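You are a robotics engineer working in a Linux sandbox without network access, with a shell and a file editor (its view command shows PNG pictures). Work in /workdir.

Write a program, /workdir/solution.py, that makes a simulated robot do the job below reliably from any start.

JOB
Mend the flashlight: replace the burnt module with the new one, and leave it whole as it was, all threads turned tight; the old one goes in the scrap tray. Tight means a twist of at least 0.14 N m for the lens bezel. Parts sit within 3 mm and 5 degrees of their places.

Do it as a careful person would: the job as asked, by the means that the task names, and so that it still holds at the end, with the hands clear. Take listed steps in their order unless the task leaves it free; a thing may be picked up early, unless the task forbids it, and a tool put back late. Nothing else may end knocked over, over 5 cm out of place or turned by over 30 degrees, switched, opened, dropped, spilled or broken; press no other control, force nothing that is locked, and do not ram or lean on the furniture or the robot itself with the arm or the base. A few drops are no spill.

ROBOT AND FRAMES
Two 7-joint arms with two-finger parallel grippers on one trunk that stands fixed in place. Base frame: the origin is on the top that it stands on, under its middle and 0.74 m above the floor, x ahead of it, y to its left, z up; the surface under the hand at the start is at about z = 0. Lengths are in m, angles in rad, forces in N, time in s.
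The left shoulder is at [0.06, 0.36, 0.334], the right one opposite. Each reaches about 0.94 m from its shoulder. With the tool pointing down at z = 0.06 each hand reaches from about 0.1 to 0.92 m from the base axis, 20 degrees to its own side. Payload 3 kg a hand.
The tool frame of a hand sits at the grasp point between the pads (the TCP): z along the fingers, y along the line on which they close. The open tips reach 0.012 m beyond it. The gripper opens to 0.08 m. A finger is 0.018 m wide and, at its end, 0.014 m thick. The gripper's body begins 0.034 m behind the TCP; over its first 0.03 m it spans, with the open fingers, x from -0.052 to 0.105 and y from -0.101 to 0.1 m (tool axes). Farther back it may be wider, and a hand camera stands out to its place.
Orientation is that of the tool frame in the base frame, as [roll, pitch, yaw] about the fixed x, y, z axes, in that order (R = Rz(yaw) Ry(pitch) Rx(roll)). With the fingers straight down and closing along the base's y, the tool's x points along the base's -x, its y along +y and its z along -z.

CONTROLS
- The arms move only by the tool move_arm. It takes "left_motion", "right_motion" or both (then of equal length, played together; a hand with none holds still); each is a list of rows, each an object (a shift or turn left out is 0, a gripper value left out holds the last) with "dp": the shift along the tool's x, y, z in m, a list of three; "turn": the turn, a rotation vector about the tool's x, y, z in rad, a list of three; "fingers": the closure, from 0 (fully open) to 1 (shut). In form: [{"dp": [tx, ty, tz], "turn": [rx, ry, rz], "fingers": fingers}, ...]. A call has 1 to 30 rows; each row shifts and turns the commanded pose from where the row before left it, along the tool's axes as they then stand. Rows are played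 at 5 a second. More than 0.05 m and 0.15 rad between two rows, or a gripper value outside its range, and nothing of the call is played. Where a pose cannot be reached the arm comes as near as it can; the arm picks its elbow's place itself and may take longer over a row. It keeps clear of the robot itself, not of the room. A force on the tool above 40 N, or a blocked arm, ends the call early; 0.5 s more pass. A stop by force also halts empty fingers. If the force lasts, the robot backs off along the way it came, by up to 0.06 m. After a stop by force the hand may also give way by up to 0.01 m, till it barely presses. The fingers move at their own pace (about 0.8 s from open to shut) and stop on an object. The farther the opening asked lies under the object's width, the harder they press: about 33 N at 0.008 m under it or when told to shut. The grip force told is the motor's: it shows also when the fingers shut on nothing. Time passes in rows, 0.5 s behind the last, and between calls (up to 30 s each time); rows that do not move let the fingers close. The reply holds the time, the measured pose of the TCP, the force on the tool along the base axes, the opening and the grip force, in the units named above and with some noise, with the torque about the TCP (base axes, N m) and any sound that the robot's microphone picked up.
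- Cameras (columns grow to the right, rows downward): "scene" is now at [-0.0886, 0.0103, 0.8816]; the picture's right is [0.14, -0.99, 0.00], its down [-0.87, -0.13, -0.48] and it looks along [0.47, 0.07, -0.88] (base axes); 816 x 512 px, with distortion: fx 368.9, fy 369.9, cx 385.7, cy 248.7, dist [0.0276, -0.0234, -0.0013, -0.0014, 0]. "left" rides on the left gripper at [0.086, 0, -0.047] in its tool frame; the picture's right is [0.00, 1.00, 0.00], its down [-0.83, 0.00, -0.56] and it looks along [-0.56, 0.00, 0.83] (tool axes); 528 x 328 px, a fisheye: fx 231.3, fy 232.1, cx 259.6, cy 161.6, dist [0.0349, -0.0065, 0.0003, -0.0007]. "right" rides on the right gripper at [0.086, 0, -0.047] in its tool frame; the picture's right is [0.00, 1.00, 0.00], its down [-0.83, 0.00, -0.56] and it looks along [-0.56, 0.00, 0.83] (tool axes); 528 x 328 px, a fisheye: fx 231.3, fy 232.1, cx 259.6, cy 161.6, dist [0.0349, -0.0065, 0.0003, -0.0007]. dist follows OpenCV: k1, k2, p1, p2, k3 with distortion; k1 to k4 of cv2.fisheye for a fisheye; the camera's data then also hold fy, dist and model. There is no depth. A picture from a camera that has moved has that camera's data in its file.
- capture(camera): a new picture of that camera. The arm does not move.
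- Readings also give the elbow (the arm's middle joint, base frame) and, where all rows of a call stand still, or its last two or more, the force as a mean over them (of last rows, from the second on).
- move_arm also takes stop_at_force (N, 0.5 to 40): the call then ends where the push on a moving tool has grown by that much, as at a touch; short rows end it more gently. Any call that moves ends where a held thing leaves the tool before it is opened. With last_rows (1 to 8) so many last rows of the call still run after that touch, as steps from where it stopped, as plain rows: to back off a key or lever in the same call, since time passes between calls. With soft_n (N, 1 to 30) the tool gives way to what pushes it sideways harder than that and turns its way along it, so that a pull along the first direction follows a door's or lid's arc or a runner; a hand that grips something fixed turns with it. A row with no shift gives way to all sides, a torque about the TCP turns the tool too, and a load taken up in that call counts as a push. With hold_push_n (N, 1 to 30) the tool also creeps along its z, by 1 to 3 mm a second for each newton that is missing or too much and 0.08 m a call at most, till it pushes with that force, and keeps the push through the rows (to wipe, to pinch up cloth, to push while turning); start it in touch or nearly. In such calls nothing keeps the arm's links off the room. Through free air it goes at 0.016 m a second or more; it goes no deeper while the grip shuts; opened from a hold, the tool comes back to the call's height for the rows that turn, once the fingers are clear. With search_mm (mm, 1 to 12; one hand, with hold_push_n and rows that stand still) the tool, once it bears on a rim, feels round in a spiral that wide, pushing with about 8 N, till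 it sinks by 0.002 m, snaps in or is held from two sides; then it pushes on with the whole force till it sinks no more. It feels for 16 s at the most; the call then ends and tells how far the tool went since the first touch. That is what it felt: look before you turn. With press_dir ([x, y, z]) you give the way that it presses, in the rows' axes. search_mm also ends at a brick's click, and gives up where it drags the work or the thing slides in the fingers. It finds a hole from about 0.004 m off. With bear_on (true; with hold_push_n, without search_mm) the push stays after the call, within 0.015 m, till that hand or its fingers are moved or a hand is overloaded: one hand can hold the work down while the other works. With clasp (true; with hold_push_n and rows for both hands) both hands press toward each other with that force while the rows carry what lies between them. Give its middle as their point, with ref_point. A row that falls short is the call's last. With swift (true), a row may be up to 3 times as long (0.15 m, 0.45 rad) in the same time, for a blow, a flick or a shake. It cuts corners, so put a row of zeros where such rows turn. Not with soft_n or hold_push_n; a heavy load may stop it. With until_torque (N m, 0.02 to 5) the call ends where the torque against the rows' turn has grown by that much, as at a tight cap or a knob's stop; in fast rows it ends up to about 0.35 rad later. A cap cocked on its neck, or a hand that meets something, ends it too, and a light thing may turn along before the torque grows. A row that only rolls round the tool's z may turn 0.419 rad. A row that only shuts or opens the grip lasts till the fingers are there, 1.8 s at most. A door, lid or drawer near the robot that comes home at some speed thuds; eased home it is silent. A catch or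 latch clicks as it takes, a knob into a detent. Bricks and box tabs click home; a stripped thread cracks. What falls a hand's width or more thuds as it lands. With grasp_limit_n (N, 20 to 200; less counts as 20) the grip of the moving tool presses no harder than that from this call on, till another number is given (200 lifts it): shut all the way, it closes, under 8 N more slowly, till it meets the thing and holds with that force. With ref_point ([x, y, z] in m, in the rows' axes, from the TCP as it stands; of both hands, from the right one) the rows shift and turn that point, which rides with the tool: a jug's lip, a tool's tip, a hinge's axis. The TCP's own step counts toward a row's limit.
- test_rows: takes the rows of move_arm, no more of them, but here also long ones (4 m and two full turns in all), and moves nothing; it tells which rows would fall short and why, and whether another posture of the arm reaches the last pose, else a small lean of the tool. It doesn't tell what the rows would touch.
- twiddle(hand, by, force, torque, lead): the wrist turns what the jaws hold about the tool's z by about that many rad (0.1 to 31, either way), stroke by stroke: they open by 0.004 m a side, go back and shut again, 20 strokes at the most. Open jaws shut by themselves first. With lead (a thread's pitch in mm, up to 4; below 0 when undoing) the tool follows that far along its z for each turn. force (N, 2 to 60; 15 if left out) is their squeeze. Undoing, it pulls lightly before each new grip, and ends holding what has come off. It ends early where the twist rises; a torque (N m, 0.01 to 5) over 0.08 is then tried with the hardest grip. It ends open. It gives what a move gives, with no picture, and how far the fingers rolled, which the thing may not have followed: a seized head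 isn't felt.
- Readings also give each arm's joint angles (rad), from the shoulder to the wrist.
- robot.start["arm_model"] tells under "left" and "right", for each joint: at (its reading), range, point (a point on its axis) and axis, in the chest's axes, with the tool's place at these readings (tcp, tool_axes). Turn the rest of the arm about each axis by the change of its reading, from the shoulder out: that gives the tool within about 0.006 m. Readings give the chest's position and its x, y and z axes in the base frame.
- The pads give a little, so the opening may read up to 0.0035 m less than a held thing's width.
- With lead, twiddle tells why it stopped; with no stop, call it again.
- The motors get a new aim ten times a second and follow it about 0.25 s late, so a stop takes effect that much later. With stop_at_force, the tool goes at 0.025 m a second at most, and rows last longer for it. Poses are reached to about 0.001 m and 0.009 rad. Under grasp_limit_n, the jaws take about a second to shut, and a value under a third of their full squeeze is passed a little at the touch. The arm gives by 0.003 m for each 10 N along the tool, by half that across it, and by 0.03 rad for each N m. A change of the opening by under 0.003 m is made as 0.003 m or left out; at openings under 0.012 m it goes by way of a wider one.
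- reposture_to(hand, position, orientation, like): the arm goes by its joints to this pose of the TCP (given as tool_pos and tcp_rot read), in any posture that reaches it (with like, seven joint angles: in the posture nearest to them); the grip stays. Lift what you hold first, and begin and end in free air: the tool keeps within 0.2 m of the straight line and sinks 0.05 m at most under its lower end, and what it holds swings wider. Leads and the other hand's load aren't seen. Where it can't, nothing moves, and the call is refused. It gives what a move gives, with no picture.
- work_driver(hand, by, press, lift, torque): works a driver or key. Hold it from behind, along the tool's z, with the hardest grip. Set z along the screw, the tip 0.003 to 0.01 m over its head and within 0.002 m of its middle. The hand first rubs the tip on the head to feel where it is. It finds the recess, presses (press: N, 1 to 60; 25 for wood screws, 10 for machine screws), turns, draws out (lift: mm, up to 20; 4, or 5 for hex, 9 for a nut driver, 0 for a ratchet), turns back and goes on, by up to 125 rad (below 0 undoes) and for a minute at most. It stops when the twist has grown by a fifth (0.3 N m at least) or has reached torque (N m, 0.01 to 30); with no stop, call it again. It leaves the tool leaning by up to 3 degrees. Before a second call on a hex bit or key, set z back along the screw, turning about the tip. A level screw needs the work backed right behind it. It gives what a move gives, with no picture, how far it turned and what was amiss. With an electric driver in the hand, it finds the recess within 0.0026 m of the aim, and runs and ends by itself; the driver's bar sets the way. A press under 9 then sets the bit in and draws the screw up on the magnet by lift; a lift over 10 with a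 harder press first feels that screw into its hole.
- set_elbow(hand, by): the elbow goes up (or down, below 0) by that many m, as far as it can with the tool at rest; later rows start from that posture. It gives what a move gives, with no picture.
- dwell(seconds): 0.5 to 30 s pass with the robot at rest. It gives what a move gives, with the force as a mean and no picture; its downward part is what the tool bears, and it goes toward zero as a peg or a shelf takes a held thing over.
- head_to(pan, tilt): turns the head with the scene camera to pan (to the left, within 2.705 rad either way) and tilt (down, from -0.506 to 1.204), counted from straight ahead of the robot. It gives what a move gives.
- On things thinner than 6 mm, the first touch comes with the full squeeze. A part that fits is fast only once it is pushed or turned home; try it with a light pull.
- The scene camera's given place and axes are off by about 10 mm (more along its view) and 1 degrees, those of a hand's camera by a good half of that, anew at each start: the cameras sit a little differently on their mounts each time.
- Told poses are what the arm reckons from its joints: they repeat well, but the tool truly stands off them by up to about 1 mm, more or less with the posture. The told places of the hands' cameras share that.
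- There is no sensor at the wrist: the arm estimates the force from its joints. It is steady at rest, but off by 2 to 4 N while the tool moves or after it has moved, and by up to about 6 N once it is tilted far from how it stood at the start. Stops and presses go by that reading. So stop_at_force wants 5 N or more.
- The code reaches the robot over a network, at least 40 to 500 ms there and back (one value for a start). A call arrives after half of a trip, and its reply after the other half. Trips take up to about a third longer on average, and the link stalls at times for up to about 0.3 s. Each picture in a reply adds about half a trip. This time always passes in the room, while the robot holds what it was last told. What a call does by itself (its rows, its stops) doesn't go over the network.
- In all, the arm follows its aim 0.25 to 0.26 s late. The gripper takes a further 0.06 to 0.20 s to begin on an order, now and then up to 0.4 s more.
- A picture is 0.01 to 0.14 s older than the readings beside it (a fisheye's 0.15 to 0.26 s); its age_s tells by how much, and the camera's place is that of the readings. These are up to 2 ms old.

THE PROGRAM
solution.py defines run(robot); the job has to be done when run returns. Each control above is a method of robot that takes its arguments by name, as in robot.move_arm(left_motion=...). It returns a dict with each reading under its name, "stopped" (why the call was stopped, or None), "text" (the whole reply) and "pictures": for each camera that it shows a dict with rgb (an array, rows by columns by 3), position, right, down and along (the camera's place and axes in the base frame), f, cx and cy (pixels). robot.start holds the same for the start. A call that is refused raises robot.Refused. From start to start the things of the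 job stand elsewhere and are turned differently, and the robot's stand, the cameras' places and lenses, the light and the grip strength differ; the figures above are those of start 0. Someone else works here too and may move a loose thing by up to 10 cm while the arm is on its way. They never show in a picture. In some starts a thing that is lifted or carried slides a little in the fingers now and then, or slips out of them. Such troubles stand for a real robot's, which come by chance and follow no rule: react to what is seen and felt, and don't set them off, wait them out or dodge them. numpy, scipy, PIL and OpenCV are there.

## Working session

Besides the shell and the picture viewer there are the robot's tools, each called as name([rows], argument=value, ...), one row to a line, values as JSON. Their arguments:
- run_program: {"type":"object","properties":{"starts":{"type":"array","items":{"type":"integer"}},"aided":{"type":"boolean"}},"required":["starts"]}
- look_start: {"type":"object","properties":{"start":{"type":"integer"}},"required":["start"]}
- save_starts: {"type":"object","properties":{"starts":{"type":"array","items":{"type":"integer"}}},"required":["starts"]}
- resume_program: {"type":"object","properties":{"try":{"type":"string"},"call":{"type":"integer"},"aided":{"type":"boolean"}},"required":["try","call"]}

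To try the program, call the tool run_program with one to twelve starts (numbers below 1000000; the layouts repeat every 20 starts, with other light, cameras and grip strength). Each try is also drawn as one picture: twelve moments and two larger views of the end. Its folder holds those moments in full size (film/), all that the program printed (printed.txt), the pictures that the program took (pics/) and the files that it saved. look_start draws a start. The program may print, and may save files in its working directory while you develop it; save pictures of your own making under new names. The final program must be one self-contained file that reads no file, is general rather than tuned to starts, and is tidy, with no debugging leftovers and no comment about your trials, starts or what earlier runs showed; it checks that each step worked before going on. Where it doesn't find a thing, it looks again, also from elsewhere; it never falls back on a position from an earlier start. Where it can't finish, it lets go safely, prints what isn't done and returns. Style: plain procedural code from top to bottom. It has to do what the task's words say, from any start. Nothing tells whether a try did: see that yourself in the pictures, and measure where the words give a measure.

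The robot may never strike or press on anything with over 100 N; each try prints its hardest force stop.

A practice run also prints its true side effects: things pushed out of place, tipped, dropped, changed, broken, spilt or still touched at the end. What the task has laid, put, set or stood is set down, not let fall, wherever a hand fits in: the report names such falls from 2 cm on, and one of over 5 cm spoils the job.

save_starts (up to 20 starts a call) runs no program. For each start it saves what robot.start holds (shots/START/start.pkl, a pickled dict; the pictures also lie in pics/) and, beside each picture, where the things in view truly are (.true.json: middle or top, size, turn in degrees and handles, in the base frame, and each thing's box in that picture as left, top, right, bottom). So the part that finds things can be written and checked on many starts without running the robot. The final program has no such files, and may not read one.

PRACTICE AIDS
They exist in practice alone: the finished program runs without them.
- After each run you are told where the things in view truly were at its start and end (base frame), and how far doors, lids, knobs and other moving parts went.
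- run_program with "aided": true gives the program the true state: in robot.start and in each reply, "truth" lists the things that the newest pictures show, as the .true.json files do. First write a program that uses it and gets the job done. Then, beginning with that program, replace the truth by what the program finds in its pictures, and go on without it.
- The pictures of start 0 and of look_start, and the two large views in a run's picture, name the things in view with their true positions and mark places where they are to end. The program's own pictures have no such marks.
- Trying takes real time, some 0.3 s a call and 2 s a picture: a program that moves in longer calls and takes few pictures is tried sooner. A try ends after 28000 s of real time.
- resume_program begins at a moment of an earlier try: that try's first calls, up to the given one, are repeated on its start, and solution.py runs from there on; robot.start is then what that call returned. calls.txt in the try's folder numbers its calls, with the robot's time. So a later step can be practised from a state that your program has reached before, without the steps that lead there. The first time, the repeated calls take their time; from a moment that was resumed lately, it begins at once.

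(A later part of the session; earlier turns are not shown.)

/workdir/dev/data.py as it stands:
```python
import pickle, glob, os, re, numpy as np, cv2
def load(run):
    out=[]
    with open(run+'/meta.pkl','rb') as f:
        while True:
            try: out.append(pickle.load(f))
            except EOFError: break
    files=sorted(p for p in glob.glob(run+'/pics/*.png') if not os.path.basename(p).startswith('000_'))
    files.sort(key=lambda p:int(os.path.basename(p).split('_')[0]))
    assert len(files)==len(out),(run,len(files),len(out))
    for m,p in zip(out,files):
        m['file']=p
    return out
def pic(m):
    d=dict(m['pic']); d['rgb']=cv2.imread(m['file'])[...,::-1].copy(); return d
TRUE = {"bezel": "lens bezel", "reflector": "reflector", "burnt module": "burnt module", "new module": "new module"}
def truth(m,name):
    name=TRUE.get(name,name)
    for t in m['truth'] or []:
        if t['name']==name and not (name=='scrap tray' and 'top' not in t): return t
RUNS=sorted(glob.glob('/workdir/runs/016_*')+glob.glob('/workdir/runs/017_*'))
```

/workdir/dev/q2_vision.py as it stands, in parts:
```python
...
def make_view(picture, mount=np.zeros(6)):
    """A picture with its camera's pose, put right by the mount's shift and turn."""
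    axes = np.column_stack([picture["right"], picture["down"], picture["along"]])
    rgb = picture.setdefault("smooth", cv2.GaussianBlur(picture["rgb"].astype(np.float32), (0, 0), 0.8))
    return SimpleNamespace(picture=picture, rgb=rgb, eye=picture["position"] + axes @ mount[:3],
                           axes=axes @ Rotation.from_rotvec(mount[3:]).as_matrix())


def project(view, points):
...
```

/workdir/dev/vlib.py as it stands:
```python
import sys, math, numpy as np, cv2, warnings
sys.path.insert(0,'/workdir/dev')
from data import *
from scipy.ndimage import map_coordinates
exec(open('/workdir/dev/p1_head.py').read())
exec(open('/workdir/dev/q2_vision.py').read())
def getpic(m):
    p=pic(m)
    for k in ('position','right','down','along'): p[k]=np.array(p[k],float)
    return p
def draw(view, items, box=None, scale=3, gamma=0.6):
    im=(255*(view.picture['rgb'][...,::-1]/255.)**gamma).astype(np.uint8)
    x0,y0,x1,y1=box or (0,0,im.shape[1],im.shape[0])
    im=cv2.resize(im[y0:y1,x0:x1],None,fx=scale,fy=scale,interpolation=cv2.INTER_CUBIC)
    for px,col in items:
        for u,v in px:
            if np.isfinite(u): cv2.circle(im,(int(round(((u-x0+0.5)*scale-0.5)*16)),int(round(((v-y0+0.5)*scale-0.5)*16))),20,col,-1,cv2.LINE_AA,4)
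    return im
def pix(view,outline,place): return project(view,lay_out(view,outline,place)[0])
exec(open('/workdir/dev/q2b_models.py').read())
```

```bash
cd /workdir/runs; for r in 017_start22 017_start23 017_start26 017_start29; do echo "== $r"; grep -n -A40 "^turned 17" $r/log.txt | cut -c1-150 | grep -v "pic " | head -24; done; cat 017_start22/printed.txt | tail -20; tail -5 017_start22/calls.txt
```

```text
== 017_start22
250:turned 17.31 None
251-   mv l 361.0 [0.3246, 0.0699, 0.148] F [1.2, 1.5, -2.1] Mz -0.04 w 0.0721 q [0.6, -0.1, 0.3, 2.7, 0.1, 0.5, -1.7]  
252-   mv l 363.2 [0.3246, 0.0698, 0.1487] F [0.8, 0.7, -0.8] Mz -0.21 w 0.0721 q [0.4, -0.1, 0.5, 2.8, 0.1, 0.5, 1.2]  
253-   mv l 363.9 [0.325, 0.0694, 0.1475] F [0.5, -0.1, -0.4] Mz -0.15 w 0.0721 q [0.4, -0.1, 0.5, 2.7, 0.1, 0.5, 1.2]  
254-   mv l 364.7 [0.325, 0.0702, 0.148] F [1.1, 2.0, -0.1] Mz -0.13 w 0.0721 q [0.4, -0.1, 0.5, 2.7, 0.1, 0.5, 1.2]  
255-   mv l 366.4 [0.3251, 0.0703, 0.1479] F [1.4, 0.0, -0.5] Mz -0.14 w 0.0558 q [0.4, -0.1, 0.5, 2.8, 0.1, 0.5, 1.2]  
256-   mv l 371.0 [0.325, 0.0697, 0.1477] F [0.0, 2.7, -0.8] Mz -0.13 w 0.0558 q [0.5, -0.1, 0.4, 2.7, 0.1, 0.5, -0.4] STOP stopped in row 17 (left ha
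257-turned 18.93 stopped in row 17 (left hand): the torque grew by the amount asked; the commanded pose is now the measured one
258-   mv l 372.0 [0.325, 0.0697, 0.1476] F [-0.3, 3.0, -0.9] Mz -0.13 w 0.0717 q [0.5, -0.1, 0.4, 2.7, 0.1, 0.5, -0.4]  
259-   mv l 373.6 [0.325, 0.0698, 0.1476] F [-0.4, 3.1, -0.7] Mz -0.13 w 0.0558 q [0.5, -0.1, 0.4, 2.8, 0.1, 0.5, -0.4]  
260-   mv l 374.4 [0.3248, 0.0699, 0.1476] F [0.0, 2.6, -1.9] Mz -0.08 w 0.0558 q [0.5, -0.1, 0.4, 2.8, 0.1, 0.5, -0.4]  
261-   mv l 375.2 [0.3246, 0.07, 0.1476] F [-0.5, 2.3, -1.7] Mz 0.04 w 0.0558 q [0.5, -0.1, 0.3, 2.8, 0.1, 0.5, -0.4]  
262-   mv l 375.9 [0.3246, 0.07, 0.1476] F [0.0, 1.6, -1.7] Mz 0.35 w 0.0558 q [0.5, -0.1, 0.3, 2.8, 0.1, 0.5, -0.4]  
263-tight 0.48
264-   mv l 376.9 [0.3246, 0.0699, 0.1476] F [1.1, 1.5, -1.3] Mz -0.13 w 0.0799 q [0.5, -0.1, 0.3, 2.8, 0.1, 0.5, -0.5]  
265-   mv l 378.4 [0.3247, 0.0704, 0.2097] F [-1.0, 1.5, -3.2] Mz -0.14 w 0.0799 q [0.5, -0.3, 0.3, 2.7, 0.1, 0.7, -0.5]  
267-   mv l 380.5 [0.3252, 0.0701, 0.3303] F [-0.5, 0.1, -3.0] Mz -0.21 w 0.0799 q [0.5, -0.5, 0.3, 2.6, 0.1, 1.1, -0.5]  
268-   mv l 383.3 [0.3636, 0.3246, 0.4001] F [-2.0, 0.5, -0.7] Mz -0.28 w 0.0799 q [0.1, -0.8, 0.0, 2.6, 0.0, 1.4, -0.1]  
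269-   mv l 385.5 [0.3997, 0.5801, 0.3998] F [-0.6, -1.6, -1.0] Mz -0.17 w 0.0799 q [-0.1, -0.5, -0.4, 2.4, -0.2, 1.3, -0.6]  
== 017_start23
244:turned 17.27 None
245-   mv l 479.9 [0.3254, -0.0303, 0.1491] F [-0.5, -3.0, 0.8] Mz -0.11 w 0.0718 q [0.5, 0.1, 0.5, 2.5, -0.1, 0.6, -1.6]  
246-   mv l 482.5 [0.3253, -0.0297, 0.1467] F [1.1, 0.3, -1.4] Mz -0.13 w 0.0718 q [0.7, 0.1, 0.3, 2.5, -0.1, 0.5, 1.3]  
247-   mv l 483.7 [0.3258, -0.03, 0.148] F [-0.6, 0.8, -0.7] Mz -0.22 w 0.0718 q [0.7, 0.1, 0.3, 2.5, -0.0, 0.6, 1.3]  
248-   mv l 484.9 [0.3245, -0.0312, 0.1481] F [0.4, 1.4, -1.0] Mz -0.23 w 0.0718 q [0.7, 0.1, 0.3, 2.5, -0.0, 0.6, 1.3]  
249-   mv l 486.9 [0.3245, -0.0306, 0.1476] F [0.3, 1.0, -1.5] Mz -0.29 w 0.0551 q [0.7, 0.1, 0.3, 2.5, -0.0, 0.6, 1.3]  
250-   mv l 492.8 [0.3245, -0.0302, 0.1474] F [1.2, 0.6, -0.1] Mz -0.11 w 0.0551 q [0.6, 0.1, 0.4, 2.5, -0.1, 0.6, -0.0] STOP stopped in row 15 (left 
251-turned 18.63 stopped in row 15 (left hand): the torque grew by the amount asked; the commanded pose is now the measured one
252-   mv l 494.3 [0.3246, -0.0301, 0.1473] F [1.6, 0.2, -0.2] Mz -0.11 w 0.0722 q [0.6, 0.1, 0.4, 2.5, -0.1, 0.6, -0.0]  
253-   mv l 496.4 [0.3247, -0.0301, 0.1473] F [1.9, 0.2, -0.1] Mz -0.09 w 0.0551 q [0.6, 0.1, 0.4, 2.5, -0.1, 0.6, -0.0]  
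254-   mv l 497.5 [0.3249, -0.0302, 0.1473] F [1.9, -0.2, 0.1] Mz 0.02 w 0.0551 q [0.6, 0.1, 0.4, 2.5, -0.1, 0.6, -0.1]  
255-   mv l 498.7 [0.325, -0.0302, 0.1473] F [1.9, 0.4, -0.1] Mz 0.12 w 0.0551 q [0.6, 0.1, 0.4, 2.5, -0.1, 0.6, -0.1]  
256-   mv l 499.9 [0.325, -0.03, 0.1472] F [1.0, 0.5, -0.6] Mz 0.05 w 0.0551 q [0.6, 0.1, 0.4, 2.5, -0.1, 0.6, -0.1]  
257-   mv l 501.0 [0.325, -0.03, 0.1472] F [0.5, 1.0, -0.5] Mz 0.05 w 0.0551 q [0.6, 0.1, 0.4, 2.5, -0.1, 0.6, -0.1]  
258-   mv l 502.1 [0.325, -0.03, 0.1472] F [0.8, 0.4, -0.8] Mz 0.07 w 0.0551 q [0.6, 0.1, 0.4, 2.5, -0.1, 0.6, -0.1]  
259-   mv l 503.4 [0.325, -0.03, 0.1472] F [0.1, 0.1, -1.0] Mz 0.04 w 0.0551 q [0.6, 0.1, 0.4, 2.5, -0.1, 0.6, -0.1]  
260-   mv l 504.5 [0.325, -0.03, 0.1472] F [-0.3, 0.0, -0.9] Mz 0.08 w 0.0551 q [0.6, 0.1, 0.4, 2.5, -0.1, 0.6, -0.1]  
261-   mv l 506.4 [0.3249, -0.0299, 0.1472] F [0.1, -0.3, -5.3] Mz -0.01 w 0.0551 q [0.6, 0.1, 0.4, 2.5, -0.1, 0.6, -0.2]  
262-   mv l 507.6 [0.325, -0.0298, 0.1473] F [-0.3, 0.7, -5.4] Mz 0.05 w 0.0551 q [0.6, 0.1, 0.4, 2.5, -0.1, 0.6, -0.2]  
263-   mv l 508.8 [0.325, -0.0297, 0.1473] F [0.0, 0.9, -6.0] Mz 0.06 w 0.0551 q [0.6, 0.1, 0.4, 2.5, -0.1, 0.6, -0.2]  
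264-   mv l 509.9 [0.325, -0.0296, 0.1474] F [-0.3, 0.4, -6.7] Mz 0.14 w 0.0551 q [0.6, 0.1, 0.4, 2.5, -0.1, 0.6, -0.2]  
265-   mv l 511.1 [0.325, -0.0296, 0.1474] F [-1.8, 0.4, -3.3] Mz 0.14 w 0.0551 q [0.6, 0.1, 0.4, 2.5, -0.1, 0.6, -0.2]  
266-tight 0.25
267-   mv l 513.2 [0.3251, -0.0298, 0.1485] F [-0.5, 0.8, -3.8] Mz -0.08 w 0.0799 q [0.6, 0.1, 0.4, 2.5, -0.1, 0.6, -0.2]  
== 017_start26
224:turned 17.16 None
225-   mv r 364.0 [0.3254, 0.0705, 0.1496] F [-1.3, -0.2, -0.8] Mz -0.11 w 0.072 q [0.6, 0.2, 0.4, 2.4, -0.1, 0.6, 0.2]  
226-   mv r 366.3 [0.3242, 0.0708, 0.1477] F [0.4, -0.7, 0.2] Mz 0.04 w 0.072 q [0.2, 0.3, 0.8, 2.4, -0.4, 0.6, -2.6]  
227-   mv r 367.2 [0.3255, 0.0694, 0.1477] F [0.6, 0.2, 0.8] Mz -0.01 w 0.072 q [0.2, 0.3, 0.8, 2.4, -0.3, 0.6, -2.6]  
228-   mv r 368.1 [0.3255, 0.0701, 0.1489] F [-0.3, -0.2, 0.3] Mz -0.21 w 0.072 q [0.2, 0.3, 0.8, 2.4, -0.4, 0.6, -2.6]  
229-   mv r 369.9 [0.3254, 0.0704, 0.1484] F [-0.6, -0.5, 0.2] Mz -0.19 w 0.0557 q [0.2, 0.3, 0.8, 2.4, -0.4, 0.6, -2.6]  
230-   mv r 375.8 [0.3253, 0.0697, 0.148] F [-1.0, -0.4, 0.6] Mz -0.18 w 0.0557 q [0.4, 0.2, 0.6, 2.4, -0.2, 0.6, -1.1] STOP stopped in row 17 (right 
231-turned 18.72 stopped in row 17 (right hand): the torque grew by the amount asked; the commanded pose is now the measured one
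232-   mv r 376.9 [0.3253, 0.0697, 0.148] F [-1.0, -0.6, 0.6] Mz -0.17 w 0.0716 q [0.4, 0.2, 0.6, 2.4, -0.2, 0.6, -1.1]  
233-   mv r 378.7 [0.3254, 0.0697, 0.1479] F [-0.8, -0.2, 0.7] Mz -0.17 w 0.0557 q [0.4, 0.2, 0.6, 2.4, -0.2, 0.6, -1.1]  
234-   mv r 379.6 [0.3254, 0.0697, 0.1479] F [-1.2, -0.8, 0.9] Mz -0.11 w 0.0557 q [0.4, 0.2, 0.6, 2.4, -0.2, 0.6, -1.1]  
235-   mv r 380.5 [0.3253, 0.0697, 0.1479] F [-1.1, -0.9, 0.7] Mz 0.08 w 0.0557 q [0.4, 0.2, 0.6, 2.4, -0.2, 0.6, -1.1]  
236-   mv r 381.3 [0.3253, 0.0697, 0.1479] F [-0.8, -0.8, 0.4] Mz 0.15 w 0.0557 q [0.4, 0.2, 0.6, 2.4, -0.2, 0.6, -1.1]  
237-   mv r 382.3 [0.3253, 0.0697, 0.1479] F [-0.7, -0.6, 0.0] Mz 0.15 w 0.0557 q [0.4, 0.2, 0.6, 2.4, -0.2, 0.6, -1.1]  
238-   mv r 383.2 [0.3253, 0.0697, 0.1479] F [-0.6, -0.8, -0.1] Mz 0.26 w 0.0557 q [0.4, 0.2, 0.6, 2.4, -0.2, 0.6, -1.1]  
239-tight 0.43000000000000005
240-   mv r 384.5 [0.3253, 0.0697, 0.1478] F [-0.7, -0.7, -0.2] Mz 0.06 w 0.0796 q [0.4, 0.2, 0.6, 2.4, -0.2, 0.6, -1.0]  
241-   mv r 386.2 [0.3247, 0.0696, 0.2098] F [-0.7, 0.3, -1.5] Mz -0.16 w 0.0796 q [0.4, 0.1, 0.6, 2.4, -0.1, 0.7, -1.1]  
243-   mv r 388.5 [0.3247, 0.0689, 0.3292] F [0.4, 0.1, -1.8] Mz -0.15 w 0.0796 q [0.4, -0.2, 0.6, 2.2, 0.1, 1.0, -1.3]  
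244-   mv r 393.0 [0.3633, -0.2559, 0.3994] F [0.1, 0.9, -1.0] Mz -0.03 w 0.0796 q [-0.1, -0.8, 0.4, 2.6, 0.3, 1.4, -0.1]  
245-   mv r 395.7 [0.3989, -0.5803, 0.4003] F [-1.0, 2.0, -0.2] Mz -0.18 w 0.0796 q [-0.4, -0.5, -0.2, 2.4, -0.1, 1.3, -0.7]  
== 017_start29
233:turned 17.24 None
234-   mv r 363.5 [0.3252, 0.0203, 0.1498] F [0.1, -0.3, -1.3] Mz -0.05 w 0.0721 q [0.3, 0.1, 0.6, 2.5, -0.1, 0.5, 0.2]  
235-   mv r 365.7 [0.325, 0.021, 0.1481] F [-0.9, 0.3, 0.7] Mz 0.01 w 0.0721 q [0.0, 0.1, 0.9, 2.5, -0.2, 0.5, -2.7]  
236-   mv r 366.6 [0.3254, 0.02, 0.1483] F [-0.8, -0.5, -0.9] Mz 0.11 w 0.0721 q [0.0, 0.1, 0.9, 2.5, -0.2, 0.6, -2.7]  
237-   mv r 367.4 [0.3244, 0.0194, 0.1483] F [-0.2, -0.2, 0.3] Mz -0.07 w 0.0721 q [0.0, 0.1, 0.9, 2.5, -0.2, 0.6, -2.7]  
238-   mv r 369.1 [0.3245, 0.0195, 0.1483] F [-0.2, 0.0, 0.2] Mz -0.07 w 0.0554 q [0.0, 0.1, 0.9, 2.5, -0.2, 0.6, -2.7]  
239-   mv r 374.1 [0.3249, 0.0203, 0.1478] F [0.6, -1.4, 0.7] Mz 0.12 w 0.0554 q [0.2, 0.1, 0.7, 2.5, -0.1, 0.5, -1.1] STOP stopped in row 18 (right h
240-turned 18.91 stopped in row 18 (right hand): the torque grew by the amount asked; the commanded pose is now the measured one
241-   mv r 375.1 [0.3249, 0.0203, 0.1477] F [0.5, -1.4, 0.7] Mz -0.03 w 0.0724 q [0.2, 0.1, 0.7, 2.5, -0.1, 0.5, -1.1]  
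242-   mv r 376.8 [0.3249, 0.0203, 0.1478] F [0.6, -1.8, 1.1] Mz -0.04 w 0.0554 q [0.2, 0.1, 0.7, 2.5, -0.1, 0.5, -1.1]  
243-   mv r 377.6 [0.3249, 0.0204, 0.1478] F [0.6, -2.5, 1.5] Mz 0.37 w 0.0554 q [0.2, 0.1, 0.7, 2.5, -0.1, 0.5, -1.1]  
244-tight 0.4
245-   mv r 378.6 [0.325, 0.0204, 0.1477] F [-0.3, -0.8, -0.3] Mz 0.02 w 0.0799 q [0.2, 0.1, 0.7, 2.5, -0.1, 0.5, -1.1]  
246-   mv r 380.1 [0.3245, 0.0194, 0.2105] F [-0.8, 0.4, -0.2] Mz -0.04 w 0.0799 q [0.2, -0.1, 0.7, 2.5, 0.1, 0.7, -1.2]  
248-   mv r 382.3 [0.3236, 0.0197, 0.3297] F [-0.5, -0.4, -0.6] Mz -0.21 w 0.0799 q [0.3, -0.3, 0.6, 2.4, 0.2, 1.1, -1.3]  
249-   mv r 386.5 [0.3623, -0.2805, 0.3997] F [-0.4, 0.7, 0.4] Mz -0.06 w 0.0799 q [-0.2, -0.9, 0.4, 2.6, 0.3, 1.4, -0.3]  
250-   mv r 389.0 [0.4, -0.5806, 0.4013] F [-0.7, -0.7, -0.1] Mz -0.11 w 0.0799 q [-0.5, -0.5, -0.1, 2.4, -0.0, 1.2, -0.8]  
243 378.4 s move_arm
244 378.5 s capture
245 380.5 s move_arm
246 383.3 s move_arm
247 385.5 s move_arm
```

```bash
cd /workdir/dev; cat > ev11.py <<'EOF'
from vlib import *
mounts=pickle.load(open('mounts.pkl','rb'))
rows=[]
for tag,name in [('placed burnt module','burnt module'),('hover burnt module','burnt module'),('hover new module','new module'),('placed new module','new module')]:
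    ims=[]
    for r in RUNS[2:10]:
        for m in load(r):
            if m['tag']==tag:
                v=make_view(getpic(m),mounts[r,m['camera']][0]); c=np.array(truth(m,name)['centre'])
                u=np.clip(project(v,c).astype(int),[45,45],[483,283]); ims.append(draw(v,[],(u[0]-45,u[1]-45,u[0]+45,u[1]+45),2.2)); break
    rows.append(np.hstack(ims))
cv2.imwrite('/workdir/my/s1.png',np.vstack(rows))
EOF
python3 ev11.py
```

```text
(no output)
```

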